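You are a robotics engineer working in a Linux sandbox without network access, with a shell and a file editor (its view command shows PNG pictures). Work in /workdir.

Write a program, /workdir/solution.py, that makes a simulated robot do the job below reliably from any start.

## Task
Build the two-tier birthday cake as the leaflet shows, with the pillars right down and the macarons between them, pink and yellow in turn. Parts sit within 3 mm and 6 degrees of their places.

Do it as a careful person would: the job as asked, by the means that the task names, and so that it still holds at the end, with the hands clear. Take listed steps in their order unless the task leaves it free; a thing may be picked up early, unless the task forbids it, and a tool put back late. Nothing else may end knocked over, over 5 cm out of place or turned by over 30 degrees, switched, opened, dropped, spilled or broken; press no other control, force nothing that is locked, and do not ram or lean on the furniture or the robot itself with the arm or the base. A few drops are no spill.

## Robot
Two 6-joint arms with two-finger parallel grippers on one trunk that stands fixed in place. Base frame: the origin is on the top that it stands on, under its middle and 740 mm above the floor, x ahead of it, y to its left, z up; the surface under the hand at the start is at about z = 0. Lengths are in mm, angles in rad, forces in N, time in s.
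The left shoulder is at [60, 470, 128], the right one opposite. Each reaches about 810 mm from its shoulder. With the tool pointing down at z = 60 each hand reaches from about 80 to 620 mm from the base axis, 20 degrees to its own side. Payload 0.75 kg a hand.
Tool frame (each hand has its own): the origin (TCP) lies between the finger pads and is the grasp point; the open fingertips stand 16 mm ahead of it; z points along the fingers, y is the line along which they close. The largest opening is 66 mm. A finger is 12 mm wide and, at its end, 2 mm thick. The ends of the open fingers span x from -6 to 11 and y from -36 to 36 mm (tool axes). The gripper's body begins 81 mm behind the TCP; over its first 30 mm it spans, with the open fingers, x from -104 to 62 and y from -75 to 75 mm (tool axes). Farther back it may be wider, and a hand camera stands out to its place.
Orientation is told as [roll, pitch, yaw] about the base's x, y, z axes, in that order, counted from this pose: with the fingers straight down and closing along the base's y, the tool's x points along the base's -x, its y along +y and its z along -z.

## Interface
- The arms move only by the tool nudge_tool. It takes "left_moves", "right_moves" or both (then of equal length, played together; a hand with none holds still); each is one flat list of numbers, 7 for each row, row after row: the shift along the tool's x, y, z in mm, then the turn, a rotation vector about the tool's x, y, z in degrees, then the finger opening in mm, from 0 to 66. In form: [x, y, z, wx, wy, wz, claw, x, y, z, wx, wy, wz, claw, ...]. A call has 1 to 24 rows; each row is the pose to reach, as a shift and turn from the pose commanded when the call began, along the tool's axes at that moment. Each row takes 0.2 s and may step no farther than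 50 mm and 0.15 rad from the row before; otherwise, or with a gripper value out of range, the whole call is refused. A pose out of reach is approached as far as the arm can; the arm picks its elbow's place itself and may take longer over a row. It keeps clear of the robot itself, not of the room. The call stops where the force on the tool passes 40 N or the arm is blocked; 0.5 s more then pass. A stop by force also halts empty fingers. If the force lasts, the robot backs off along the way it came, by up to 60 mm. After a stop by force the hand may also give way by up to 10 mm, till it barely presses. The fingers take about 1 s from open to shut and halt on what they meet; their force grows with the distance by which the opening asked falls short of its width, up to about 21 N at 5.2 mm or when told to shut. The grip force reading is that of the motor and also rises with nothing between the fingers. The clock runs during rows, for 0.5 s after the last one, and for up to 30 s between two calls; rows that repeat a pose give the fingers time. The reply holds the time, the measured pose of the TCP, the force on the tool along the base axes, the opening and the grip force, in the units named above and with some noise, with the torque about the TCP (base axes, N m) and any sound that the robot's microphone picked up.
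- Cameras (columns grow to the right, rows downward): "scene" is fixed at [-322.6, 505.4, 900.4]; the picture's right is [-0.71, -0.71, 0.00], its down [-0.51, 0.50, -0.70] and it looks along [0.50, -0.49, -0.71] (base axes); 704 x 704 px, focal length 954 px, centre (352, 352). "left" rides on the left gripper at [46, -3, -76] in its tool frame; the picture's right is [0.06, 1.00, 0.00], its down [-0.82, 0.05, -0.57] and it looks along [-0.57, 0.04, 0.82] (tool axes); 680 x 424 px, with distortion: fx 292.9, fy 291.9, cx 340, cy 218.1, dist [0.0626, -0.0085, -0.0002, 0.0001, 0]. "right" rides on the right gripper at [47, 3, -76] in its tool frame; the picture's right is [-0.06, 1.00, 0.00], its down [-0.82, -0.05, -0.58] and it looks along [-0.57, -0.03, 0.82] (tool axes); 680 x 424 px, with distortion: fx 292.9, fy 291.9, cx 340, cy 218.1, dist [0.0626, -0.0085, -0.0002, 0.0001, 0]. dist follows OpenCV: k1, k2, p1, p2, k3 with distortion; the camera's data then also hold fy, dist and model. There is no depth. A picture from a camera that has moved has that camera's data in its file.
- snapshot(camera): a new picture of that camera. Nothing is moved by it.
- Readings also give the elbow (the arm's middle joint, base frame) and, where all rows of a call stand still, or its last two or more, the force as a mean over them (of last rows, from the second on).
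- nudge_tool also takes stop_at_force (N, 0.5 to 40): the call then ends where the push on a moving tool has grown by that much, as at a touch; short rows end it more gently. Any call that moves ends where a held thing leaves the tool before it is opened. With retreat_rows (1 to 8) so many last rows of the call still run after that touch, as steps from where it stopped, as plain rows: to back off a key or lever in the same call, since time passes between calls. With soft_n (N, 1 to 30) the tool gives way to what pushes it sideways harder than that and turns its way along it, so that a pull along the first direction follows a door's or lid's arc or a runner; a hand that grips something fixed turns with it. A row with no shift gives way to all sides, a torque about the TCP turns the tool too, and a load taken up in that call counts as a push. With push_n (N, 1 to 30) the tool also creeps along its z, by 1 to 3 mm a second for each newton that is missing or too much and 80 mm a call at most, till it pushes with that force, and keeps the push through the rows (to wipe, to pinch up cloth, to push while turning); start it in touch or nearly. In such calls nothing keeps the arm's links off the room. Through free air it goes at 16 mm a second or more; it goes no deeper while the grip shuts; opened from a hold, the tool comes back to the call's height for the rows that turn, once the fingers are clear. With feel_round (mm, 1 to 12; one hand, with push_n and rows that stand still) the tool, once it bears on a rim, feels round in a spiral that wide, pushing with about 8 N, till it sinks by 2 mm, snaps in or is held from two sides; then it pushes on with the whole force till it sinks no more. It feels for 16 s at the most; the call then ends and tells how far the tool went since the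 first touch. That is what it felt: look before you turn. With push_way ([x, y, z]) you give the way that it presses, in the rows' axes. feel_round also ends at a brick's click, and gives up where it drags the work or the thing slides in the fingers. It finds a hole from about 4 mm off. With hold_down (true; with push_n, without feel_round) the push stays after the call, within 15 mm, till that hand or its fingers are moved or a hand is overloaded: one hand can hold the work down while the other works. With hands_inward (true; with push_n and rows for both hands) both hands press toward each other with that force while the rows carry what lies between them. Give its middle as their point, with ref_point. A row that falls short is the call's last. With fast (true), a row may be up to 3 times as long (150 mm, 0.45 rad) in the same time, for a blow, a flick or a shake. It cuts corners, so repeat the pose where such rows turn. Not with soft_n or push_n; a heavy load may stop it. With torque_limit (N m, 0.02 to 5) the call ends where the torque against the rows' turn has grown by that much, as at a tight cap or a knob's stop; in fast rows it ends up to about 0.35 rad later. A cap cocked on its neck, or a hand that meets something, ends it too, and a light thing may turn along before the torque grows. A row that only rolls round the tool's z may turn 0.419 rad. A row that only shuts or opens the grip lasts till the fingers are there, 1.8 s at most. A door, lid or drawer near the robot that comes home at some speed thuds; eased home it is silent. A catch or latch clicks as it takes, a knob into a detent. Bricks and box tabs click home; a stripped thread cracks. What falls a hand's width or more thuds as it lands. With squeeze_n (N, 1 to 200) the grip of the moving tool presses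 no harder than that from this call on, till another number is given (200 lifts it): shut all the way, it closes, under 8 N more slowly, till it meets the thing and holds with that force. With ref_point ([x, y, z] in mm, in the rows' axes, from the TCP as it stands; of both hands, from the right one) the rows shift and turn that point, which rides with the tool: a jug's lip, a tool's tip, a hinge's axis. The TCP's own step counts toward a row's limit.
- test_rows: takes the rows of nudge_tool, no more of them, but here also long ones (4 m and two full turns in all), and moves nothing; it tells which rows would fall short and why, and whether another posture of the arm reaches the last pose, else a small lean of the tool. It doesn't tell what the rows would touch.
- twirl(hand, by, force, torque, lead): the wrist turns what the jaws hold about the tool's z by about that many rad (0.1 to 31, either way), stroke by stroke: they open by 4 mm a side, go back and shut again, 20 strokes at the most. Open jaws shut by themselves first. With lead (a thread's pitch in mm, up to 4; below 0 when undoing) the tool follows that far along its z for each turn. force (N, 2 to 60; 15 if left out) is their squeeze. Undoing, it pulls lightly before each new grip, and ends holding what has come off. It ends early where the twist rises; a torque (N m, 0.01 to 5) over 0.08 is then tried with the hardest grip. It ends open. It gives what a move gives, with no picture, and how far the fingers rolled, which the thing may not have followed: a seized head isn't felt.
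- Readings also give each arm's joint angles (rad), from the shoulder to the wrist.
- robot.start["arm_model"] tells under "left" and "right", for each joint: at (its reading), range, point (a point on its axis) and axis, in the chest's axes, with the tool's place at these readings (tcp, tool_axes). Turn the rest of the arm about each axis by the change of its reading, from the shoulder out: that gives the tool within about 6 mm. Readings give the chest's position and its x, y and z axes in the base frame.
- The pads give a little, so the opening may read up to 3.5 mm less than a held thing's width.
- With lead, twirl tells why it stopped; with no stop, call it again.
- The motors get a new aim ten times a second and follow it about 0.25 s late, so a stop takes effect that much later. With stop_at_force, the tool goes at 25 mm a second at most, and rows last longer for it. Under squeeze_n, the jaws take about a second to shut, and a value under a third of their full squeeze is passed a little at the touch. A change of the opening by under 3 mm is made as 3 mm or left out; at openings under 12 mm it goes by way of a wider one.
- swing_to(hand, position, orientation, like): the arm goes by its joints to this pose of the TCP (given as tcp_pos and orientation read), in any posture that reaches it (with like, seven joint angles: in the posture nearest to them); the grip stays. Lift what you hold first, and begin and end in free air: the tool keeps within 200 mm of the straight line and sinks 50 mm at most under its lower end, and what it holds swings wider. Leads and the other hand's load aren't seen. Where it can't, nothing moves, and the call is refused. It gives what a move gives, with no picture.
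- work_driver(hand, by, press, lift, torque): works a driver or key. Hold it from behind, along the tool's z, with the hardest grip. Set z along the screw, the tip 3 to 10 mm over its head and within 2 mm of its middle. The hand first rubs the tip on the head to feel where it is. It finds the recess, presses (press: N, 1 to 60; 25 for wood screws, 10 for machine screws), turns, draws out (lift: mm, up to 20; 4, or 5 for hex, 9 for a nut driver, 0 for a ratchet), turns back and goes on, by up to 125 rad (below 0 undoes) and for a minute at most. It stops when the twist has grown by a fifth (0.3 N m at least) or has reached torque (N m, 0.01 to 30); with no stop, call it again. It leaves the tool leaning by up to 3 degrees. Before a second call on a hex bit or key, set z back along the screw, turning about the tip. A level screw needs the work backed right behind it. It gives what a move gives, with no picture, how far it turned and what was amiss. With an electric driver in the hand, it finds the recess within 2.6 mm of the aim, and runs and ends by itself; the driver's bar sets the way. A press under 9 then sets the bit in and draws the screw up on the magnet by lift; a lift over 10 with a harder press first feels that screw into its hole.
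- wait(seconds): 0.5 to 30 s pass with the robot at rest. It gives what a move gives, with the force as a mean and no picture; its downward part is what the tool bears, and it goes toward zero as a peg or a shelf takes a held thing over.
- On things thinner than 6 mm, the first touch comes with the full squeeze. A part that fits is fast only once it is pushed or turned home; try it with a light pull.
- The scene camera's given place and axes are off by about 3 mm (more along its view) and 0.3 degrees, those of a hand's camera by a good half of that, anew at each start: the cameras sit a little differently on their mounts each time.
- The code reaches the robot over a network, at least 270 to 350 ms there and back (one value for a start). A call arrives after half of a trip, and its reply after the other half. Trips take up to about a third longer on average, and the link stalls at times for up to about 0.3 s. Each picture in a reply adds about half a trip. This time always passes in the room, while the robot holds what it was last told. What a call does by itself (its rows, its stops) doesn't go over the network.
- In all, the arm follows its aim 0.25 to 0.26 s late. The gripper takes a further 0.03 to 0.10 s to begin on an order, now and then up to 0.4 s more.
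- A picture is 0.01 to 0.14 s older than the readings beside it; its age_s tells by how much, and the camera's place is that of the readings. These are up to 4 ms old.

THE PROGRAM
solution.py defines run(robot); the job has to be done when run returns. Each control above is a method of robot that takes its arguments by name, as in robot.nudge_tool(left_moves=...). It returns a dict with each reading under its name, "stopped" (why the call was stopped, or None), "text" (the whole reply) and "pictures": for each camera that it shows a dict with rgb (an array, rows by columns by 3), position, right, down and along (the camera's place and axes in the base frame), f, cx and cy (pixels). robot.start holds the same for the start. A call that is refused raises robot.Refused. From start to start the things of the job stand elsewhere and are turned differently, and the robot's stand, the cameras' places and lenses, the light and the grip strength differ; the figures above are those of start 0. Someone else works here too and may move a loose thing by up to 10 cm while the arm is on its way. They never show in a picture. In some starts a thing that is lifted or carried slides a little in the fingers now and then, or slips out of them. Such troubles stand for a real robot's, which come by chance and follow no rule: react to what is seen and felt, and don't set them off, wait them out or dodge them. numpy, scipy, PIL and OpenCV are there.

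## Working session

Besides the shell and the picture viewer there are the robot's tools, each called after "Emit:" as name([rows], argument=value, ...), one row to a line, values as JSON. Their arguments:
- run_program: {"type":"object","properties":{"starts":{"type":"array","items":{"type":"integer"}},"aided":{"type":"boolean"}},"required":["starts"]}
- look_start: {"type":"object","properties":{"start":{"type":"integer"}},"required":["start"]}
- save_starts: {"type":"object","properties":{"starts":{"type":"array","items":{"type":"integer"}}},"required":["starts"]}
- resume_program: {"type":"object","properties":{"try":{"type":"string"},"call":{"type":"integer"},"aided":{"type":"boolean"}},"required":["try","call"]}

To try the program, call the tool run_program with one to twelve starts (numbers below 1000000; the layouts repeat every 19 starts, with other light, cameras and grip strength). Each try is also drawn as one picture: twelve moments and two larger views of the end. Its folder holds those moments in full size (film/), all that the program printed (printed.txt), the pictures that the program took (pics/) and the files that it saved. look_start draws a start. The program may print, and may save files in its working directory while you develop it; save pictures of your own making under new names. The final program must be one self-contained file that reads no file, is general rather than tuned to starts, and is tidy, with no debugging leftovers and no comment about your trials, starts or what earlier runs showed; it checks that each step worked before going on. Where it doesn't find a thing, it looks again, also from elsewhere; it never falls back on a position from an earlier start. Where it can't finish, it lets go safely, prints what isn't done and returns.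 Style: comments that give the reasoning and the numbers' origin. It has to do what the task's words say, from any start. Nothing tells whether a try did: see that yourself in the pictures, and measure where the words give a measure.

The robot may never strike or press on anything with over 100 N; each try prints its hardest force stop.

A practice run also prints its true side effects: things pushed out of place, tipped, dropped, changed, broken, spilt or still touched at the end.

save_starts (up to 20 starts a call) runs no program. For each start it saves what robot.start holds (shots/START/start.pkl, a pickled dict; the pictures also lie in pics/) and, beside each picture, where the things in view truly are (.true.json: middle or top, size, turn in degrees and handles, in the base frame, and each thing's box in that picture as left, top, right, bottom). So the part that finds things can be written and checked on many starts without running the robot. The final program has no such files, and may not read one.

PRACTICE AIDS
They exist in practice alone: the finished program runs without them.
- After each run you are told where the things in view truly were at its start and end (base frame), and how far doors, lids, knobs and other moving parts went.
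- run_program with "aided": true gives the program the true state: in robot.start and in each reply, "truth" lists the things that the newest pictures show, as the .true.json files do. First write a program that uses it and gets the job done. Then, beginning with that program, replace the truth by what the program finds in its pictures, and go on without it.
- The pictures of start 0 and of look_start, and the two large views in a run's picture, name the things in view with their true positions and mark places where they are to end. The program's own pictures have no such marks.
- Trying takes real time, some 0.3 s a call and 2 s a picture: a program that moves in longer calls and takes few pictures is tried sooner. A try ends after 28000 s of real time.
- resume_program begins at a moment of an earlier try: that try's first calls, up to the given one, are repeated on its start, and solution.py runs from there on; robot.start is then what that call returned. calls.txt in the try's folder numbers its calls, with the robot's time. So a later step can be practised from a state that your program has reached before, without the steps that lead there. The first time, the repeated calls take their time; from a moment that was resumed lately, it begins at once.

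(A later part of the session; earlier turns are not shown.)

```bash
cd /workdir; cat src/10_geo* src/20_arm*
```

```text
import copy
import itertools

import cv2
import numpy as np
from scipy.spatial.distance import cdist
from scipy.spatial.transform import Rotation

# ------------------------------------------------------------------------------------------------
# Geometry. A pose is a 4 x 4 matrix; lengths are in mm.
# ------------------------------------------------------------------------------------------------

UP = np.array([0.0, 0.0, 1.0])
FINGERS_DOWN = np.diag([-1.0, 1.0, -1.0])      # the tool's axes at the orientation [0, 0, 0]
NONE = (-np.inf, None)                         # the score and the choice where there is no choice


def turn(vector):
    return cv2.Rodrigues(np.asarray(vector, float))[0]


def turn_of(matrix):
    return Rotation.from_matrix(matrix[:3, :3]).as_rotvec()


def pose(place=(0, 0, 0), axes=None):
    result = np.eye(4)
    result[:3, 3] = place
    if axes is not None:
        result[:3, :3] = axes
    return result


def inverse(frame):
    return pose(-frame[:3, :3].T @ frame[:3, 3], frame[:3, :3].T)


def apply(frame, points):
    return np.asarray(points, float) @ frame[:3, :3].T + frame[:3, 3]


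def shifted(frame, shift):
    return pose(frame[:3, 3] + shift, frame[:3, :3])


def small(six):
    """The pose of a shift (first three) and a rotation vector (last three)."""
    return pose(six[:3], turn(six[3:]))


def about_z(angle):
    return turn(UP * angle)


def heading(angle):
    return np.array([np.cos(angle), np.sin(angle), 0.0])


def bearing(vector):
    return np.arctan2(vector[1], vector[0])


def wrap(angle, period=2 * np.pi):
    return (angle + period / 2) % period - period / 2


def length(vector):
    return float(np.linalg.norm(vector))


def unit(vector):
    return np.asarray(vector, float) / max(length(vector), 1e-9)


def squared_up(axes):
    """The rotation nearest to axes that were given with few digits."""
    left, _, right = np.linalg.svd(np.asarray(axes, float))
    return left @ right


def angle_about(axis, start, end):
    """The turn about the axis that brings one direction as near as can be to another."""
    return np.arctan2(axis @ np.cross(start, end), start @ end - (start @ axis) * (end @ axis))


def between(start, end, part):
    swing = turn_of(end[:3, :3] @ start[:3, :3].T)
    return pose(start[:3, 3] + part * (end[:3, 3] - start[:3, 3]), turn(swing * part) @ start[:3, :3])


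def tool_axes(yaw, lean=0.0):
    """Fingers down, closing across the heading `yaw`, their tips leaning toward it by `lean`."""
    return about_z(yaw) @ turn([0, -lean, 0]) @ FINGERS_DOWN


def best(choices):
    """The (score, choice) pair with the highest score."""
    return max([NONE, *choices], key=lambda choice: choice[0])


class Unknown:
    """A few numbers to be estimated, with what is believed about them so far."""

    def __init__(self, value, spread):
        self.value = np.array(value, float)
        self.loosen(spread)

    def loosen(self, spread):
        self.cov = np.diag(np.broadcast_to(np.square(spread, dtype=float), self.value.shape))

    @property
    def spread(self):
        return np.sqrt(np.diag(self.cov))


# ------------------------------------------------------------------------------------------------
# The arms
# ------------------------------------------------------------------------------------------------

JOINTS = [0, 1, 3, 4, 5, 6]       # of the seven angles in a reading, the third is no joint
WIDE_OPEN = 66.0
SPARE_REACH = 14.0                # the last of the reach is kept for sag and corrections

# A joint comes to rest short of its command by its friction, and beyond it by its sag (rad, the
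# sag per unit of Arm.load). These are starting values; each arm learns the rest as it moves.
FRICTION = np.array([5.0, 12.0, 8.0, 3.0, 3.0, 5.0]) * 1e-3
SAG = np.array([0.0, 2.8, 3.3, 15.0, 5.0, 0.0]) * 1e-3
# A joint is left alone where its move would shift the fingers by under about a quarter of a mm.
DEAD_BAND = np.array([0.5, 0.6, 0.8, 1.5, 1.5, 4.0]) * 1e-3

# How far an arm truly is from its readings: six joint offsets (rad, largest at the wrist), the
# give of shoulder, elbow and wrist under their load, and the seat of the camera (the given
# "good half" of 3 mm and 0.3 degrees). The usual values are this robot's, as its cameras see it.
USUAL_CALIBRATION = np.r_[np.zeros(7), -0.0013, 0.005, 0, -1.0, np.zeros(4)]
CALIBRATION_SPREAD = np.r_[np.radians([0.9, 0.7, 0.8, 2.0, 2.0, 3.0]), 0.001, 0.002, 0.008,
                           1.5, 1.5, 2.0, np.radians([0.2, 0.2, 0.2])]


class Arm:
    """Kinematics of one arm, what it truly does, and what it was last told."""

    def __init__(self, side, start):
        model = start["arm_model"][side]
        chest = pose(start["chest position"], squared_up(np.transpose(start["chest axes"])))
        self.side = side
        self.points = apply(chest, np.array(model["point"])[JOINTS])
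        self.axes = np.array([unit(chest[:3, :3] @ model["axis"][j]) for j in JOINTS])
        self.zero = np.array(model["at"])[JOINTS]
        self.limits = np.array(model["range"])[JOINTS]
        self.home = chest @ pose(model["tcp"], squared_up(np.transpose(model["tool_axes"])))
        self.shoulder = self.points[1]
        self.wrist = apply(inverse(self.home), self.points[4])
        self.calibration = Unknown(USUAL_CALIBRATION, CALIBRATION_SPREAD)
        self.bias = np.zeros(6)                 # what the last picture showed beyond the calibration
        self.opening = WIDE_OPEN
        self.held = None
        self.gain = 1.0                         # what makes the work top grey in its camera
        self.way = np.zeros(6)                  # the way that each joint last moved
        self.learned = np.zeros((2, 6))         # what the friction model misses, down and up
        self.read(start)
        self.command = self.angles.copy()
        self.mounts = []
        self.note_mount(start["pictures"][side])

    def read(self, reply):
        side = self.side
        axes = Rotation.from_euler("xyz", reply[side + "_orientation"]).as_matrix() @ FINGERS_DOWN
        self.read_pose = pose(reply[side + "_tcp_pos"], axes)
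        # The tool's pose has more digits than the joint angles, so these are taken from it.
        self.angles = self.solve(self.read_pose, np.array(reply[side + "_joint angles"])[JOINTS], self.as_read)
        self.force = np.array(reply[side + "_contact_force"])
        # Around a held thing the pads give, and the fingers stand wider than they read.
        self.gap = max(reply[side + "_opening"], self.held.shape.width + 1 if self.held else 0)
        self.read_gap = reply[side + "_opening"]

    def note_mount(self, picture):
        """The camera's given place on the hand, as the median over the pictures so far."""
        mount = inverse(self.read_pose) @ given_pose(picture)
        self.mounts.append(np.r_[mount[:3, 3], turn_of(mount)])
        self.mount = small(np.median(self.mounts, axis=0))

    def chain(self, angles):
        """The tool's pose, and a point and the axis of each joint."""
        axes, shift = np.eye(3), np.zeros(3)
        points, lines = np.empty((6, 3)), np.empty((6, 3))
        for j in range(6):
            points[j], lines[j] = axes @ self.points[j] + shift, axes @ self.axes[j]
            step = turn(lines[j] * (angles[j] - self.zero[j]))
            axes, shift = step @ axes, step @ (shift - points[j]) + points[j]
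        return pose(shift, axes) @ self.home, points, lines

    def load(self, angles):
        """Gravity's torque on each joint, about in N m, from rough masses of arm and hand."""
        tool, points, lines = self.chain(angles)
        torque = np.zeros(6)
        for middle, mass, last in (((points[1] + points[2]) / 2, 0.8, 2), ((points[2] + points[4]) / 2, 0.7, 3),
                                   (apply(tool, [0, 0, -120]), 0.8, 6)):
            arms = middle - points[:last]
            torque[:last] += mass * (lines[:last, 1] * arms[:, 0] - lines[:last, 0] * arms[:, 1]) / 100
        return torque

    def as_read(self, angles):
        return self.chain(angles)

    def calibrated(self, angles):
        value = self.calibration.value
        give = np.array([0, value[6], value[7], value[8], value[8], 0])
        return self.chain(angles + value[:6] + give * self.load(angles))

    def truly(self, angles):
        tool, points, lines = self.calibrated(angles)
        return tool @ small(self.bias), points, lines

    @property
    def tool(self):
        """Where the tool truly is."""
        return self.truly(self.angles)[0]

    @property
    def keeps_level(self):
        """The top tier only hangs in the fingers; an arm that has it must not swing about."""
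        return self.held is not None and self.held.shape is TIER

    def frame(self, views=()):
        """The tool's pose as the arm's own view among these has it."""
        own = [view for view in views if view.arm is self]
        return own[0].tool if own else self.tool

    @property
    def camera(self):
        """The camera's true pose in the tool's frame."""
        return self.mount @ small(self.calibration.value[9:])

    def solve(self, goal, seed, model=None):
        """Joint angles near the seed that bring the tool to the goal, or as near as they can."""
        angles = np.array(seed, float)
        weight = np.array([1, 1, 1, 200, 200, 200.0])
        for _ in range(30):
            tool, points, lines = (model or self.truly)(angles)
            miss = np.r_[goal[:3, 3] - tool[:3, 3], turn_of(goal[:3, :3] @ tool[:3, :3].T)] * weight
            if length(miss) < 0.02:
                break
            slope = np.vstack([np.cross(lines, tool[:3, 3] - points).T, lines.T]) * weight[:, None]
            step = np.linalg.solve(slope.T @ slope + np.eye(6), slope.T @ miss)
            angles = np.clip(angles + step * min(1, 0.4 / np.abs(step).max()), *self.limits.T)
        return angles

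    def posture(self, goal):
        """The joint angles, elbow up, for a pose of the tool; None where the arm is not at ease.

        This is the closed form for the arm as read, which is near enough to plan with.
        """
        wrist = apply(goal, self.wrist) - self.shoulder
        upper, fore = self.points[2] - self.shoulder, self.points[4] - self.points[2]
        if not 150 < length(wrist) < length(upper) + length(fore) - SPARE_REACH or length(wrist[:2]) < 70:
            return None
        bend = np.arccos((wrist @ wrist - upper @ upper - fore @ fore) / (2 * length(upper) * length(fore)))
        steps = np.zeros(6)
        steps[0] = angle_about(self.axes[0], upper + fore, wrist)
        steps[2] = bend - angle_about(self.axes[2], upper, fore)
        swing, elbow = turn(self.axes[0] * steps[0]), turn(self.axes[2] * steps[2])
        steps[1] = angle_about(self.axes[1], upper + elbow @ fore, swing.T @ wrist)
        rest = (swing @ turn(self.axes[1] * steps[1]) @ elbow).T @ goal[:3, :3] @ self.home[:3, :3].T
        steps[4] = np.arccos(np.clip(self.axes[3] @ rest @ self.axes[5], -1, 1)) - self.zero[4]
        pitch = turn(self.axes[4] * steps[4])
        steps[3] = angle_about(self.axes[3], pitch @ self.axes[5], rest @ self.axes[5])
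        rest = (turn(self.axes[3] * steps[3]) @ pitch).T @ rest
        steps[5] = angle_about(self.axes[5], self.axes[4], rest @ self.axes[4])
        angles = wrap(self.zero + steps)
        # Clear of the joints' ends, and of the straight wrist, where two of them spin wildly.
        inside = (angles > self.limits[:, 0] + 0.12) & (angles < self.limits[:, 1] - 0.12)
        return angles if inside.all() and angles[4] > 0.3 else None

    def line(self, corners, seed=None):
        """The postures along straight lines through these poses, from the seed's posture on."""
        postures = [self.angles if seed is None else seed]
        start = self.truly(postures[0])[0]
        for end in corners:
            count = int(span(start, end) / 20) + 1
            for k in range(count):
                postures.append(self.solve(between(start, end, (k + 1) / count), postures[-1]))
            start = end
        return postures

    def paced(self, postures, step):
        """Postures along a way, the tool at most `step` mm on from each to the next, easing in and out."""
        fine = np.vstack([postures[0]] + [np.linspace(a, b, int(np.abs(b - a).max() / 0.1) + 2)[1:]
                                          for a, b in zip(postures, postures[1:])])
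        tools = [self.chain(angles)[0] for angles in fine]
        legs = np.maximum([span(a, b) for a, b in zip(tools, tools[1:])], 180 * np.abs(np.diff(fine, axis=0)).max(1))
        marks = np.r_[0, np.cumsum(legs + 1e-6)]
        count = int(np.ceil(marks[-1] / step))
        speeds = np.r_[0.5, np.ones(count - 1), 0.6, 0.25] if count > 1 else np.ones(1 + (marks[-1] > 5))
        ways = np.cumsum(speeds) / speeds.sum() * marks[-1]
        return np.transpose([np.interp(ways, marks, column) for column in fine.T])

    def lead(self, angles, way):
        """How far the command has to be ahead of these angles for a joint that moves this way."""
        learned = np.where(way > 0, self.learned[1], np.where(way < 0, self.learned[0], self.learned.mean(0)))
        return FRICTION * way - SAG * self.load(angles) + learned

    def commands(self, postures):
        """The joint commands under which the arm goes through these postures."""
        aim, way = self.angles.copy(), self.way.copy()
        # A joint that goes on the same way keeps the lead that it has now: if it stuck short of
        # its last aim, it is thereby pushed harder.
        rest = np.clip(self.command - aim - self.lead(aim, way),
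                       -0.6 * FRICTION - 0.004 * (way < 0), 0.6 * FRICTION + 0.004 * (way >= 0))
        result = []
        for wanted in postures:
            step = wanted - aim
            moves = np.abs(step) > DEAD_BAND
            rest = np.where(moves & (np.sign(step) != way), 0.0, rest * np.exp(-np.abs(step) / 0.2))
            way, aim = np.where(moves, np.sign(step), way), np.where(moves, wanted, aim)
            result.append(aim + self.lead(aim, way) + rest)
        return result, way

    def learn(self, before):
        """After a free move: note how much lead the joints that did move have turned out to need."""
        miss = self.command - self.angles - self.lead(self.angles, self.way)
        for j in np.flatnonzero(np.abs(self.angles - before) > 0.006):
            self.learned[int(self.way[j] > 0), j] += 0.3 * np.clip(miss[j], -FRICTION[j], FRICTION[j])


def given_pose(picture):
    return pose(picture["position"], squared_up(np.transpose([picture["right"], picture["down"], picture["along"]])))


def span(start, end):
    """The way between two poses in mm; a turn counts as the arc of a point 280 mm out."""
    return max(length(end[:3, 3] - start[:3, 3]), 280 * length(turn_of(inverse(start) @ end)))


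class Body:
    """Both arms: turns true poses into rows, and pictures into views."""

    def __init__(self, robot):
        self.robot = robot
        self.left, self.right = self.arms = Arm("left", robot.start), Arm("right", robot.start)

    def other(self, arm):
        return self.right if arm is self.left else self.left

    def take(self, reply):
        for arm in self.arms:
            arm.read(reply)
        return reply

    def anchor(self, arm):
        """Rows count from the commanded pose, which no reading tells; a swing to the spot sets it."""
        arm.way = np.zeros(6)
        arm.command = arm.angles + arm.lead(arm.angles, arm.way)
        goal = arm.chain(arm.command)[0]
        orientation = Rotation.from_matrix(goal[:3, :3] @ FINGERS_DOWN).as_euler("xyz")
        self.take(self.robot.swing_to(hand=arm.side, position=goal[:3, 3].tolist(), orientation=orientation.tolist(),
                                      like=np.insert(arm.angles, 2, 0.0).tolist()))

    def play(self, plans, **options):
        """Sends lists of joint commands, one list an arm. Returns the last reply."""
        count = max(len(plan) for plan in plans.values())
        steps = [{arm: plan[min(k, len(plan) - 1)] for arm, plan in plans.items()} for k in range(count)]
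        rows, last = [], {arm: arm.command for arm in plans}
        for step in steps:
            # A row may step 50 mm and 0.15 rad at most.
            jumps = [inverse(arm.chain(last[arm])[0]) @ arm.chain(step[arm])[0] for arm in plans]
            parts = int(max(max(length(jump[:3, 3]) / 46, length(turn_of(jump)) / 0.138) for jump in jumps)) + 1
            rows += [{arm: last[arm] + (step[arm] - last[arm]) * (k + 1) / parts for arm in plans} for k in range(parts)]
            last = step
        for batch in np.array_split(rows, -(-len(rows) // 24)):
            moves = {}
            for arm in plans:
                back = inverse(arm.chain(arm.command)[0])
                shifts = [back @ arm.chain(row[arm])[0] for row in batch]
                moves[arm.side + "_moves"] = [float(v) for shift in shifts
                                              for v in (*shift[:3, 3], *np.degrees(turn_of(shift)), arm.opening)]
            reply = self.take(self.robot.nudge_tool(**moves, **options))
            for arm in plans:
                arm.command = batch[-1][arm]
            if reply["stopped"]:
                dbg('   STOPPED', reply['stopped'], self.robot.n)
                for arm in plans:
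                    self.anchor(arm)
                break
        return reply

    def follow(self, arm, legs, **options):
        """Takes an arm along legs of (postures, mm a row). Returns whether it ran to the end."""
        before = arm.angles
        plan, arm.way = arm.commands(np.vstack([arm.paced(*leg) for leg in legs]))
        if self.play({arm: plan}, **options)["stopped"]:
            return False
        arm.learn(before)
        return True

    def move(self, arm, *corners, step=25.0, **options):
        """Takes the true tool along straight lines through these poses."""
        return self.follow(arm, [(arm.line(corners), step)], **options)

    def settle(self, arm, goal, point=(0, 0, 0), sideways=0.8, upright=2.0, tries=5):
        """Corrects until a point of the tool is this near to its place. Returns what is left."""
        for attempt in range(tries + 1):
            miss = apply(goal, point) - apply(arm.tool, point)
            if attempt == tries or (length(miss[:2]) <= sideways and abs(miss[2]) <= upright):
                return miss
            self.move(arm, goal, step=12.0)

    def grip(self, arm, opening, rows=1, **options):
        """Works the fingers alone. A limit on their squeeze lasts until another is given."""
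        arm.opening = opening
        return self.play({arm: [arm.command] * rows}, **options)

    def look(self, arm):
        picture = self.robot.snapshot(camera=arm.side)["pictures"][arm.side]
        arm.note_mount(picture)
        view = View(picture, arm.gain, arm)
        for body in arm_bodies(arm, True) + arm_bodies(self.other(arm), False):
            view.cover(body)
        return view
```

```bash
cd /workdir; cat src/30_vision* src/40_things*
```

```text
# ------------------------------------------------------------------------------------------------
# Seeing: a thing's outline is drawn into the pictures where it is believed to be, the true edges
# are sought across it, and the beliefs are corrected until both agree.
# ------------------------------------------------------------------------------------------------

# What a calibrated arm's pose may still be off by in one picture (mm, rad).
VIEW_SPREAD = np.r_[0.7, 0.7, 0.7, np.radians([0.15, 0.15, 0.15])]
SURE = np.r_[0.01, 0.01, 0.01, 1e-4, 1e-4, 1e-4, 1e-4]

# A colour's tint is the log of one channel over another (red, green, blue), and the least it can be.
TINTS = {"blue": (2, 0, 0.15), "pink": (0, 1, 0.08), "red": (0, 1, 0.25), "yellow": (1, 2, 0.13), "gold": (1, 2, 0.13),
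         "wood": (0, 2, 0.12)}


class View:
    """A picture, with the means to go between its pixels and the base frame."""

    def __init__(self, picture, gain, arm=None):
        self.arm = arm
        self.raw = picture["rgb"]
        self.height, self.width = self.raw.shape[:2]
        self.lens = np.array([[picture["f"], 0, picture["cx"] - 0.5],
                              [0, picture.get("fy", picture["f"]), picture["cy"] - 0.5], [0, 0, 1]])
        self.distortion = np.array(picture.get("dist", np.zeros(5)), float)
        self.given = given_pose(picture)
        self.error = Unknown(arm.bias if arm else np.zeros(6), VIEW_SPREAD)
        self.blocked = np.zeros(self.raw.shape[:2], np.uint8)
        if arm:
            self.angles = arm.solve(self.given @ inverse(arm.mount), arm.angles, arm.as_read)
            self.gap = arm.gap
            self.cached = (None, None)
        self.balance(gain)

    def balance(self, gain):
        self.rgb = cv2.GaussianBlur(self.raw.astype(np.float32), (0, 0), 0.6) * np.float32(gain)

    @property
    def tool(self):
        key = self.arm.calibration.value.tobytes()
        if self.cached[0] != key:
            self.cached = (key, self.arm.calibrated(self.angles)[0])
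        return self.cached[1] @ small(self.error.value)

    @property
    def camera(self):
        return self.tool @ self.arm.camera if self.arm else self.given @ small(self.error.value)

    def pixels(self, local):
        """Pixels of points in the camera's frame; NaN far outside of its field."""
        flat = local[..., :2] / np.maximum(local[..., 2:], 1e-3)
        square = np.sum(flat ** 2, axis=-1, keepdims=True)
        flat = flat * np.where(square < 4, 1 + self.distortion[0] * square + self.distortion[1] * square ** 2, np.nan)
        return flat * self.lens.diagonal()[:2] + self.lens[:2, 2]

    def project(self, points):
        return self.pixels(apply(inverse(self.camera), points))

    def on_level(self, pixels, height):
        """Where the rays of these pixels meet the level at this height."""
        flat = cv2.undistortPoints(np.array(pixels, float).reshape(-1, 1, 2), self.lens, self.distortion)[:, 0]
        camera = self.camera
        rays = np.c_[flat, np.ones(len(flat))] @ camera[:3, :3].T
        return camera[:3, 3] + rays * ((height - camera[2, 3]) / np.minimum(rays[:, 2], -1e-3))[:, None]

    def cover(self, corners):
        """Marks what a convex body with these corners hides, with a rim of 2 px."""
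        local = apply(inverse(self.camera), corners)
        if local[:, 2].max() < 3:
            return
        flat = cv2.convexHull((local[:, :2] / np.maximum(local[:, 2:], 3)).astype(np.float32))
        area, part = cv2.intersectConvexConvex(flat, np.float32([[-1.3, -0.9], [1.3, -0.9], [1.3, 0.9], [-1.3, 0.9]]))
        if area > 0:
            border = np.linspace(part[:, 0], np.roll(part[:, 0], -1, axis=0), 8, axis=1).reshape(-1, 2)
            border = self.pixels(np.c_[border, np.ones(len(border))]).round().astype(np.int32)
            cv2.fillPoly(self.blocked, [border], 1)
            cv2.polylines(self.blocked, [border], True, 1, 4)

    def without(self, things):
        """The same view with these things masked out."""
        view = copy.copy(self)
        view.blocked = self.blocked.copy()
        for thing in things:
            for seat, (half_x, half_y, rounding, half_height) in thing.shape.solids:
                corners = cuboid(half_x, half_y, -half_height, half_height)[:, None] + ring(rounding, 0, 16)
                view.cover(apply(thing.frame() @ seat, corners.reshape(-1, 3)))
        return view

    def shows(self, pixels, margin=3):
        """Which pixels lie in the picture and not behind the robot."""
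        pixels = np.nan_to_num(pixels, nan=-99)
        x, y = pixels[..., 0], pixels[..., 1]
        inside = (x >= margin) & (y >= margin) & (x < self.width - 1 - margin) & (y < self.height - 1 - margin)
        rows, columns = np.clip(y, 0, self.height - 1).astype(int), np.clip(x, 0, self.width - 1).astype(int)
        return inside & (self.blocked[rows, columns] == 0)

    def sample(self, pixels, image=None):
        image = self.rgb if image is None else image
        flat = np.nan_to_num(pixels, nan=-99).astype(np.float32).reshape(-1, 2)
        padded = np.resize(flat, (-(-len(flat) // 512), 512, 2))
        values = cv2.remap(image, padded, None, cv2.INTER_LINEAR, borderMode=cv2.BORDER_REPLICATE)
        return values.reshape(-1, *image.shape[2:])[:len(flat)].reshape(*pixels.shape[:-1], *image.shape[2:])


def ramp(value, low, high):
    return np.clip((value - low) / (high - low), 0, 1)


def likeness(kind, rgb):
    """From 0 to 1: how much colours look like a kind of thing, the work top being grey at 128."""
    red, green, blue = (rgb[..., k] + 6 for k in range(3))
    if kind == "blue":
        return ramp(blue / red, 1.25, 1.7)
    if kind == "sponge":          # the inside of a hole, from tan at its rim to black
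        return np.maximum(ramp(red / blue, 1.05, 1.25), ramp(-green, -60, -40) * ramp(-blue / red, -1.3, -1.1))
    if kind == "white":
        return ramp(green, 150, 195) * ramp(-np.abs(np.log(red / blue)), -0.35, -0.22)
    if kind == "red":
        return ramp(red / green, 1.9, 2.6) * ramp(red, 50, 80)
    if kind == "pink":
        return ramp(red / green, 1.2, 1.42) * ramp(blue / green, 0.85, 1.0) * ramp(green, 45, 70)
    if kind == "yellow":
        return ramp(green / blue, 1.4, 1.9) * ramp(-red / green, -1.65, -1.45) * ramp(green, 45, 80)
    if kind == "gold":
        return ramp(green / blue, 1.25, 1.6) * ramp(red / green, 1.0, 1.1)
    if kind == "wood":
        return ramp(red / blue, 1.25, 1.5) * ramp(-red / green, -1.7, -1.5) * ramp(-green / blue, -2.1, -1.8)
    return ramp(-rgb.max(axis=-1), -85, -60)      # the robot's black


def edge_likeness(kind, inner, outer):
    """How much the colours on both sides of an edge look like the border of this kind of thing."""
    if kind == "sponge":
        glaze = np.maximum(ramp(outer[..., 2] / (outer[..., 0] + 6), 1.0, 1.2), ramp(outer[..., 1], 130, 170))
        return likeness(kind, inner) * glaze * ramp(outer[..., 2], 45, 65)
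    if kind in ("white", "floor"):      # in the hand's shadow white is dark, but it still has no hue
        hue = np.log((inner[..., 0] + 6) / (inner[..., 2] + 6))
        brighter = ramp(inner[..., 1] / (outer[..., 1] + 1), 0.92, 1.08)
        neutral = ramp(inner[..., 1], 35, 60) * ramp(-np.abs(hue), -0.42, -0.28)
        return neutral * (0.5 + 0.5 * brighter if kind == "white" else 1 - brighter)
    if kind == "black":
        return likeness(kind, inner) * ramp(outer.max(axis=-1) / (inner.max(axis=-1) + 6), 1.2, 1.6)
    # Glare washes a colour out and shade darkens it, but its tint stays stronger than that beside it.
    more, less, faint = TINTS[kind]
    inside, outside = (np.log((colour[..., more] + 6) / (colour[..., less] + 6)) for colour in (inner, outer))
    return ramp(inside, faint, 2 * faint) * ramp(inside - outside, faint / 2, 2 * faint) * (1 - 0.8 * likeness(kind, outer))


def ring(radius, height, count=32, middle=(0, 0)):
    angles = np.arange(count) * 2 * np.pi / count
    return np.c_[middle[0] + radius * np.cos(angles), middle[1] + radius * np.sin(angles), np.full(count, height)]


def turned(profile, count=32, middle=(0, 0)):
    """The corners of a convex round body with these (height, radius) pairs."""
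    return np.vstack([ring(radius, height, count, middle) for height, radius in profile])


class Thing:
    """A shape and its pose: a rough one and an estimated correction.

    A thing that a hand holds, or that sits in another thing, has its pose in that holder's frame.
    The correction's seventh number is the share by which the thing is squashed along its z.
    """

    def __init__(self, shape, frame, holder=None):
        self.shape, self.pieces = shape, shape.pieces
        self.put(frame, holder)

    def put(self, frame, holder=None, squash=0.0):
        self.holder = holder
        self.rough = inverse(holder.frame()) @ frame if holder else frame
        self.error = Unknown(np.r_[np.zeros(6), squash], SURE)

    def doubt(self, spread, axes=np.eye(3), pivot=(0, 0, 0)):
        """Keeps the pose, but lets it shift along these axes, and turn about them through its point `pivot`."""
        self.rough, squash = self.local, self.error.value[6]
        lever = np.eye(6)
        lever[:3, 3:] = np.cross(np.eye(3), pivot)
        ways = lever @ np.kron(np.eye(2), self.frame()[:3, :3].T @ axes)
        self.error = Unknown(np.r_[np.zeros(6), squash], np.r_[SURE[:6], 0.04 if squash > 0.01 else SURE[6]])
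        self.error.cov[:6, :6] += ways @ np.diag(np.square(spread, dtype=float)) @ ways.T
        return self

    @property
    def local(self):
        return self.rough @ small(self.error.value[:6])

    @property
    def holders(self):
        """What it rides on, and what that rides on in turn."""
        return [self.holder] + getattr(self.holder, "holders", []) if self.holder else []

    def frame(self, views=()):
        return self.holder.frame(views) @ self.local if self.holder else self.local

    def drawn(self, views=()):
        """Its frame, flattened by the squash, which leaves the level 8 mm up in place."""
        squash = self.error.value[6]
        return self.frame(views) @ pose(UP * 8 * squash, np.diag([1, 1, 1 - squash]))

    @property
    def place(self):
        return self.frame()[:3, 3]


def outline(view, pieces, frame, spacing=3.5):
    """Points on the pieces' silhouette: where on the thing, their outward normals, their pieces."""
    to_camera = inverse(view.camera) @ frame
    hulls = []
    for number, (kind, corners) in enumerate(pieces):
        local = apply(to_camera, corners)
        edge_on = kind in ("sponge", "floor") and unit(local.mean(axis=0)) @ unit(to_camera[:3, 2]) > -0.27
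        if local[:, 2].min() > 8 and not edge_on:
            # The hull is taken without the lens's distortion, where straight edges are straight.
            flat = (local[:, :2] / local[:, 2:] * view.lens[0, 0]).astype(np.float32)
            order = cv2.convexHull(flat, returnPoints=False)[:, 0]
            hulls.append((number, kind, corners[order], flat[order], local[order, 2]))
    found = []
    for number, kind, corners, flat, depths in hulls:
        sides = np.roll(flat, -1, axis=0) - flat
        marks = np.r_[0, np.cumsum(np.linalg.norm(sides, axis=1))]
        count = int(np.clip(marks[-1] / spacing, 16, 160))
        ways = (np.arange(count) + 0.5) * marks[-1] / count
        side = np.searchsorted(marks, ways) - 1
        after = (side + 1) % len(flat)
        part = (ways - marks[side]) / (marks[side + 1] - marks[side])
        spots = flat[side] + sides[side] * part[:, None]
        part = part * depths[side] / (part * depths[side] + (1 - part) * depths[after])
        points = corners[side] + (corners[after] - corners[side]) * part[:, None]
        normals = np.c_[sides[side, 1], -sides[side, 0]] / np.linalg.norm(sides[side], axis=1)[:, None]
        free = np.ones(count, bool)
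        for other, other_kind, _, border, _ in hulls:
            if other != number and other_kind == kind:
                edges = np.roll(border, -1, axis=0) - border
                offsets = (spots + 1.5 * normals)[:, None] - border
                free &= ~(offsets[..., 0] * edges[:, 1] - offsets[..., 1] * edges[:, 0] < 0).all(axis=1)
        # The normals in the picture proper follow from a small step along the silhouette.
        local = apply(to_camera, points)
        along = view.pixels(local + np.c_[-normals[:, 1], normals[:, 0], np.zeros(count)] * 0.01) - view.pixels(local)
        normals = np.c_[along[:, 1], -along[:, 0]] / np.linalg.norm(along, axis=1)[:, None]
        free &= view.shows(view.pixels(local))
        found.append((points[free], normals[free], np.full(free.sum(), number)))
    if not found:
        return np.zeros((0, 3)), np.zeros((0, 2)), np.zeros(0, int)
    return tuple(np.concatenate(column) for column in zip(*found))


def seek_edges(view, pixels, normals, kinds, reach):
    """The best edge within `reach` pixels along each normal, and whether there is one."""
    ways = np.arange(-reach - 3, reach + 3.01, 0.5)
    spots = pixels[:, None] + normals[:, None] * ways[:, None]
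    colours, seen = view.sample(spots), view.shows(spots, 0)
    # The slope is taken over 2 px; the colours of both sides 2 px from the edge, past the blur.
    slope = np.linalg.norm(colours[:, 8:-4] - colours[:, 4:-8], axis=2)
    score = np.zeros_like(slope)
    for kind in set(kinds):
        rows = kinds == kind
        score[rows] = edge_likeness(kind, colours[rows, 2:-10], colours[rows, 10:-2])
    score *= np.sqrt(ramp(slope, 8, 70)) * seen[:, 2:-10] * seen[:, 10:-2] * (1 - 0.4 * (ways[6:-6] / reach) ** 2)
    score[:, 1:-1] *= (slope[:, 1:-1] >= slope[:, :-2]) & (slope[:, 1:-1] >= slope[:, 2:])
    best = 1 + score[:, 1:-1].argmax(axis=1)
    rows = np.arange(len(best))
    before, peak, after = slope[rows, best - 1], slope[rows, best], slope[rows, best + 1]
    way = ways[6:-6][best] + 0.25 * np.clip((before - after) / np.minimum(before - 2 * peak + after, -1e-6), -1, 1)
    return pixels + normals * way[:, None], score[rows, best] > 0.2


def fit(views, things, reaches=(8, 5, 3, 2), also=(), room=None):
    """Corrects the things' poses, the views' own errors and `also` by what the views show.

    Returns, for each thing and view, how many outline points of each piece were in sight (not
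    hidden in the room) and how many of these lie on an edge of their kind.
    """
    unknowns = [view.error for view in views] + [thing.error for thing in things] + list(also)
    slots, size = {}, 0
    for unknown in unknowns:
        slots[unknown] = np.arange(size, size + len(unknown.value))
        size += len(unknown.value)
    prior = np.concatenate([unknown.value for unknown in unknowns])
    scale = np.concatenate([unknown.spread for unknown in unknowns])
    belief = np.zeros((size, size))
    for unknown, slot in slots.items():
        belief[np.ix_(slot, slot)] = np.linalg.inv(unknown.cov / np.outer(scale[slot], scale[slot]))
< truncated lines 284-294 >
...length=count), np.zeros(count, int)
            if len(points):
                kinds = np.array([thing.pieces[number][0] for number in numbers])
                edges, good = seek_edges(view, view.project(apply(frame, points)), normals, kinds, reach)
                if good.sum() >= 5:
                    matches.append((view, thing, points[good], normals[good], edges[good], numbers[good]))
        for _ in range(2):
            normal = belief.copy()
            pull = belief @ ((prior - np.concatenate([unknown.value for unknown in unknowns])) / scale)
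            for view, thing, points, normals, edges, numbers in matches:
                def misses():
                    spots = view.project(apply(thing.drawn(views), points))
                    return np.nan_to_num(np.sum((spots - edges) * normals, axis=1))

                involved = [view] + [other for other in views if other.arm is thing.holder is not None][:1]
                used = {v.error for v in involved} | {v.arm.calibration for v in involved if v.arm}
                used |= {other.error for other in [thing] + thing.holders if other in things}
                miss, columns, slopes = misses(), [], []
                for unknown in (u for u in unknowns if u in used):
                    for k, column in enumerate(slots[unknown]):
                        unknown.value[k] += 0.01 * scale[column]
                        slopes.append((misses() - miss) / 0.01)
                        unknown.value[k] -= 0.01 * scale[column]
                        columns.append(column)
                # Neighbouring edge points err alike, so each counts as if it were good to 1 px only.
                weight = 1 / (1 + (miss / max(0.7, reach / 3)) ** 2)
                slopes = np.array(slopes)
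                normal[np.ix_(columns, columns)] += (slopes * weight) @ slopes.T
                pull[columns] -= slopes @ (weight * miss)
                tally[thing, view][1][:] = np.bincount(numbers[np.abs(miss) < 1.3], minlength=len(thing.pieces))
            step = np.linalg.solve(normal, pull) * scale
            for unknown, slot in slots.items():
                unknown.value += step[slot]
    cov = np.linalg.inv(normal) * np.outer(scale, scale)
    for unknown, slot in slots.items():
        unknown.cov = cov[np.ix_(slot, slot)]
    return tally


def agreement(tally, thing, unseen=0.0):
    """The share of a thing's outline in sight that the pictures bear out; `unseen` if little is in sight."""
    in_sight, borne_out = np.sum([np.sum(pair, axis=1) for (seen, _), pair in tally.items() if seen is thing], axis=0)
    return (borne_out + unseen * max(20 - in_sight, 0)) / max(in_sight, 20)


# ------------------------------------------------------------------------------------------------
# The things. Their sizes are measured on the parts; their places on the leaflet's "from above".
# ------------------------------------------------------------------------------------------------

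CAKE_TOP = 70.0
PILLAR_HOLES = np.array([[40.0, 40, CAKE_TOP], [-40, 40, CAKE_TOP], [-40, -40, CAKE_TOP], [40, -40, CAKE_TOP]])
MACARON_RING = 72.0
MACARON_HEIGHT = 21.0
RISER_TOP = 50.0
PLATE_RADIUS, RIM, RIM_TOP, TIER_TOP = 72.0, 3.5, 15.5, 46.0      # the tier's frame is on the plate's underside
STAR_HOLE = np.array([0.0, 0, TIER_TOP])
CANDLE_HOLES = np.array([STAR_HOLE + 30 * heading(k * np.pi / 2) for k in range(4)])


def drum(radius, low, high):
    return slab(0, 0, low, high, radius)


def slab(half_x, half_y, low, high, rounding=0.0, seat=np.eye(4)):
    """A solid to keep clear of: its pose, and the half sides, rounding and half height of a prism."""
    return seat @ pose([0, 0, (low + high) / 2]), (half_x, half_y, rounding, (high - low) / 2)


def cuboid(half_x, half_y, low, high):
    return np.array(list(itertools.product((-half_x, half_x), (-half_y, half_y), (low, high))), float)


class Shape:
    """What a kind of thing looks like (pieces), what it is sought by (marks) and what room it takes (solids).

    Its whereabouts, if it has any, are a place and how far from that it can be.
    """

    def __init__(self, name, pieces, solids, **measures):
        self.name, self.pieces, self.solids = name, pieces, solids
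        self.marks, self.whereabouts = pieces, None
        vars(self).update(measures)


def star_points():
    """The five points of the star, whose middle is 95.3 mm up the stick; they stand 20.7 mm out."""
    corners = ((20.7, 0), (10.5, np.pi / 5), (10.5, -np.pi / 5), (0.1, np.pi))
    return [("gold", np.array([(radius * np.sin(way + offset), side, 95.3 + radius * np.cos(way + offset))
                               for side in (-3.3, 3.3) for radius, offset in corners]))
            for way in np.arange(5) * 2 * np.pi / 5]


CAKE = Shape("large cake",
             [("blue", turned([(11, 95.5), (64, 95.5), (68.3, 93.8), (CAKE_TOP, 89.5)], 72))]
             + [("sponge", ring(7.5, CAKE_TOP, 24, hole)) for hole in PILLAR_HOLES],
             [drum(96, 0, CAKE_TOP), drum(118, 0, 12)], spin=90)
RISER = Shape("riser", [], [drum(39, 0, RISER_TOP)])

# Of the parts: each is the same again after a turn of `spin` degrees about its z. It goes `spike`
# deep into its seat, and is `width` thick where it is gripped.
TIER = Shape("top tier",
             [("white", turned([(0, PLATE_RADIUS), (RIM_TOP, PLATE_RADIUS)], 48)),
              ("white", turned([(RIM_TOP, 46.6), (42, 46.6), (TIER_TOP, 42.6)], 36)),
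              ("floor", ring(PLATE_RADIUS - RIM, RIM_TOP, 48))]
             + [("sponge", ring(4.6, TIER_TOP, 16, hole)) for hole in (*CANDLE_HOLES, STAR_HOLE)]
             + [("gold", turned([(4.2, 5), (5.7, 3)], 16, hole)) for hole in PILLAR_HOLES],
             [drum(46.6, 0, TIER_TOP), drum(PLATE_RADIUS, -8, RIM_TOP)],
             spin=90, spike=8.0, width=RIM_TOP, long=TIER_TOP)
TIER.marks = TIER.pieces[1:2] + TIER.pieces[3:]       # the plate's floor is as grey as the work top
MACARONS = {colour: Shape(colour + " macaron",
                          [(colour, turned([(0, 14), (5.3, 17.8), (15.7, 17.8), (19.3, 15.6), (MACARON_HEIGHT, 11)], 24))],
                          [drum(18, 0, MACARON_HEIGHT)], spin=15, spike=0.0, width=35.6, long=MACARON_HEIGHT)
            for colour in ("pink", "yellow")}

# A rod's frame is at its tip, z along it; it may be gripped at the heights `holds`. Lying down, its
# axis is at the heights `lying` at both ends.
PILLAR = Shape("pillar",
               [("white", turned([(58, 7.9), (107, 7.9), (110, 5.3)], 20)),
                ("white", turned([(0, 3.4), (6, 6.15), (58, 6.15)], 20))],
               [drum(8, 58, 110), drum(6.1, 0, 58)],
               spin=15, spike=58.0, width=16.0, long=110.0, holds=(78.0, 92.0), lying=(8.0, 8.0))
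CANDLE = Shape("candle",
               [("red", turned([(31.5, 4.5), (70, 4.5), (75, 1.2)], 16)), ("white", turned([(22, 7), (31.5, 7)], 16)),
                ("white", turned([(0, 1), (5, 2.8), (22, 2.8)], 12))],
               [drum(4.5, 31, 81), drum(7, 22, 32), drum(2.8, 0, 22)],
               spin=15, spike=22.0, width=9.0, long=81.0, holds=(43.0, 55.0, 67.0), lying=(8.8, 3.9))
STAR = Shape("star",
             [("gold", turned([(0, 1), (5, 2.8), (22, 2.8)], 12)), ("gold", turned([(22, 7), (33, 7)], 16)),
              ("gold", turned([(33, 3.4), (85, 3.4)], 12))] + star_points(),
             [slab(20, 4, 96, 106), slab(13, 4, 78, 116), drum(3.4, 33, 85), drum(7, 22, 33), drum(2.8, 0, 22)],
             spin=180, spike=22.0, width=7.0, long=116.0, holds=(46.0, 56.0, 98.0), lying=(8.0, 3.8))
RODS = (PILLAR, CANDLE, STAR)

# The rods stand 4 mm above the work top, in the `slots` along their block.
PILLAR_BLOCK = Shape("pillar block", [("wood", cuboid(90, 25, 0, 36))], [slab(90, 25, 0, 36)],
                     spin=180, rod=PILLAR, slots=(-67.5, -22.5, 22.5, 67.5))
CANDLE_BLOCK = Shape("candle block", [("wood", cuboid(100, 25, 0, 26))], [slab(100, 25, 0, 26)],
                     spin=180, rod=CANDLE, slots=(-80.0, -40.0, 40.0, 80.0))
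BLOCKS = (CANDLE_BLOCK, PILLAR_BLOCK)
ROD_FOOT = 4.0

# The leaflet's frame is at the middle of its lower edge, x into it; its face leans back.
LEAFLET_FACE = pose((0, 0, 0), turn([0, np.radians(25), 0]))
LEAFLET = Shape("leaflet", [("white", apply(LEAFLET_FACE, cuboid(0.5, 210, 0, 297)))],
                [slab(50, 210, -50, 297, seat=LEAFLET_FACE @ pose([50, 0, 0]))],
                marks=[("white", cuboid(12, 210, 0, 8) + [12, 0, 0])], whereabouts=([520, 0, 0], 300), spin=360)

# The robot's own feet and its trunk, which leans back from its foot.
ROBOT = Shape("robot", [], [slab(0, 0, 0, 85, 105, pose([60, side * 470, 0])) for side in (-1, 1)]
              + [drum(55, 0, 50), slab(0, 0, 0, 800, 24, pose((0, 0, 0), turn([0, -0.2, 0])))])

# A finger's sections: z, from and to in x, and from and to in y counted from half the opening.
FINGER = np.array([[16.6, -1.15, 8.55, -0.3, 1.7], [-19.4, -15.9, 15.8, 4.0, 17.2]])
FINGER_ROOT = np.array([[-19.4, -15.9, 15.8, 4.0, 17.2], [-40, -24.5, 24.5, 6.5, 29], [-68, -24.5, 28, 8, 30]])
FINGER_ROOM = np.array([[16.6, -2, 9, 0, 2], [0, -8.5, 15, 0, 9.5], [-20, -16, 25, 1, 17.5], [-40, -24, 34, 3, 27],
                        [-80, -22, 26, 5, 28]])
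PAD = np.array([3.6, 0.0, 9.0])      # the middle of the fingers' solid ends, where they hold best

# The rest of a hand as balls (x, y, z, radius): its rail, its two cameras and its body.
HAND_BALLS = np.array([(x, y, -88, 20) for x in (-6, 12) for y in np.linspace(-61, 61, 7)]
                      + [(50, 0, -84, 15), (-80, -12, -116, 36), (-80, 12, -116, 36), (-45, 0, -140, 26)]
                      + [(0, 0, z, 36) for z in (-130, -165, -200)], float)


def finger_corners(sections, opening, side):
    return np.array([(x, side * (opening / 2 + y), section[0])
                     for section in sections for x in section[1:3] for y in section[3:5]])


def finger_balls():
    """Balls of 1 mm on the skin of one shut finger, closer together near its end."""
    balls = []
    for z in (16, 12, 8, 4, 0, -5, -10, -16, -23, -31, -40, -50, -62, -75):
        low_x, high_x, low_y, high_y = (np.interp(-z, -FINGER_ROOM[:, 0], column) for column in FINGER_ROOM.T[1:])
        apart = 4.5 if z > -12 else 8.0
        xs = np.linspace(low_x + 1, high_x - 1, int((high_x - low_x) / apart) + 2)
        ys = np.linspace(low_y + 1, high_y - 1, int((high_y - low_y) / apart) + 2)
        balls += [(x, y, z, 1.0) for x in xs for y in ys if x in (xs[0], xs[-1]) or y in (ys[0], ys[-1])]
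    return np.array(balls)


FINGER_BALLS = finger_balls()


def hand_balls(opening):
    finger = FINGER_BALLS + [0, opening / 2, 0, 0]
    return np.vstack([finger, finger * [1, -1, 1, 1], HAND_BALLS])


def arm_bodies(arm, own):
    """The corners of convex bodies that make up the arm, or in its own pictures just the fingers."""
    tool, points, _ = arm.truly(arm.angles)
    bodies = [apply(tool, finger_corners(sections, arm.gap, side))
              for sections in (FINGER, FINGER_ROOT) for side in (-1, 1)]
    if not own:
        cube = cuboid(1, 1, -1, 1)
        bodies += [apply(tool, ball[:3] + cube * ball[3]) for ball in HAND_BALLS]
        bodies += [np.vstack([points[j] + 35 * cube, points[k] + 35 * cube]) for j, k in ((1, 2), (2, 4))]
    return bodies


def thing_balls(shape):
    """A carried thing as balls, in its own frame."""
    balls = []
    for seat, (half_x, half_y, rounding, half_height) in shape.solids:
        radius = min(rounding + half_y, 10)
        heights = np.linspace(-1, 1, int(half_height / radius) + 2) * max(half_height - radius, 0)
        spots = ring(rounding - radius, 0, 24) if rounding > radius else np.outer([-1, 0, 1], [max(half_x - radius, 0), 0, 0])
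        balls += [(*apply(seat, spot + UP * height), radius) for spot in np.unique(spots, axis=0) for height in heights]
    return np.array(balls)


def moved(frame, balls):
    return np.c_[apply(frame, balls[:, :3]), balls[:, 3]]


def apart(one, other):
    """The clearance between two sets of balls."""
    return (cdist(one[:, :3], other[:, :3]) - one[:, 3:] - other[:, 3]).min()


def arm_balls(arm, angles, opening, load=None):
    """The whole arm as balls in the base frame; `load` is balls that ride with the tool."""
    tool, points, _ = arm.chain(angles + arm.calibration.value[:6])
    links = np.vstack([np.linspace(points[1], points[2], 8)[4:], np.linspace(points[2], points[4], 8)[1:]])
    hand = hand_balls(opening) if load is None else np.vstack([hand_balls(opening), load])
    return np.vstack([moved(tool, hand), np.c_[links, np.full(len(links), 36.0)]])


class Room:
    """The work top, these things and some loose balls, to measure clearance against."""

    def __init__(self, things, balls=None):
        solids = [(thing.drawn() @ seat, sizes) for thing in things for seat, sizes in thing.shape.solids]
        self.backs = np.linalg.inv([frame for frame, _ in solids])
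        self.sizes = np.array([sizes for _, sizes in solids])
        self.owners = [thing for thing in things for _ in thing.shape.solids]
        self.balls = balls

    def distances(self, points, solids=slice(None)):
        """From each of these solids to each point; below zero the point is in it."""
        backs = self.backs[solids]
        local = np.abs(points @ backs[:, :3, :3].transpose(0, 2, 1) + backs[:, None, :3, 3])
        half_x, half_y, rounding, half_height = self.sizes[solids].T[..., None]
        across = outside(local[..., 0] - half_x, local[..., 1] - half_y) - rounding
        return outside(across, local[..., 2] - half_height)

    def gaps(self, balls):
        """For each ball, the free way to the nearest thing, or to the work top."""
        gaps = np.minimum(self.distances(balls[:, :3]).min(axis=0), balls[:, 2])
        if self.balls is not None:
            gaps = np.minimum(gaps, (cdist(balls[:, :3], self.balls[:, :3]) - self.balls[:, 3]).min(axis=1))
        return gaps - balls[:, 3]

    def gap(self, balls):
        return self.gaps(balls).min()

    def in_sight(self, eye, points, owner=None):
        """Which points an eye sees, by walking along each line of sight as far as is surely free."""
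        lengths = np.linalg.norm(eye - points, axis=1)
        ways, seen = np.full(len(points), 0.5), np.ones(len(points), bool)
        # A thing's outline grazes its own solids. Only the first of them hides it, when entered by 2 mm.
        slack = np.array([99.0 * (thing is owner) for thing in self.owners])[:, None]
        slack[slack.argmax()] = min(slack.max(), 2.0)
        for _ in range(22):
            free = (self.distances(points + (eye - points) * np.minimum(ways / lengths, 1)[:, None]) + slack).min(axis=0)
            seen &= free > -0.8
            ways += np.maximum(free, 2.5)
        return seen


def outside(a, b):
    """The signed distance from the quarter plane where both are below zero."""
    return np.hypot(np.maximum(a, 0), np.maximum(b, 0)) + np.minimum(np.maximum(a, b), 0)
```

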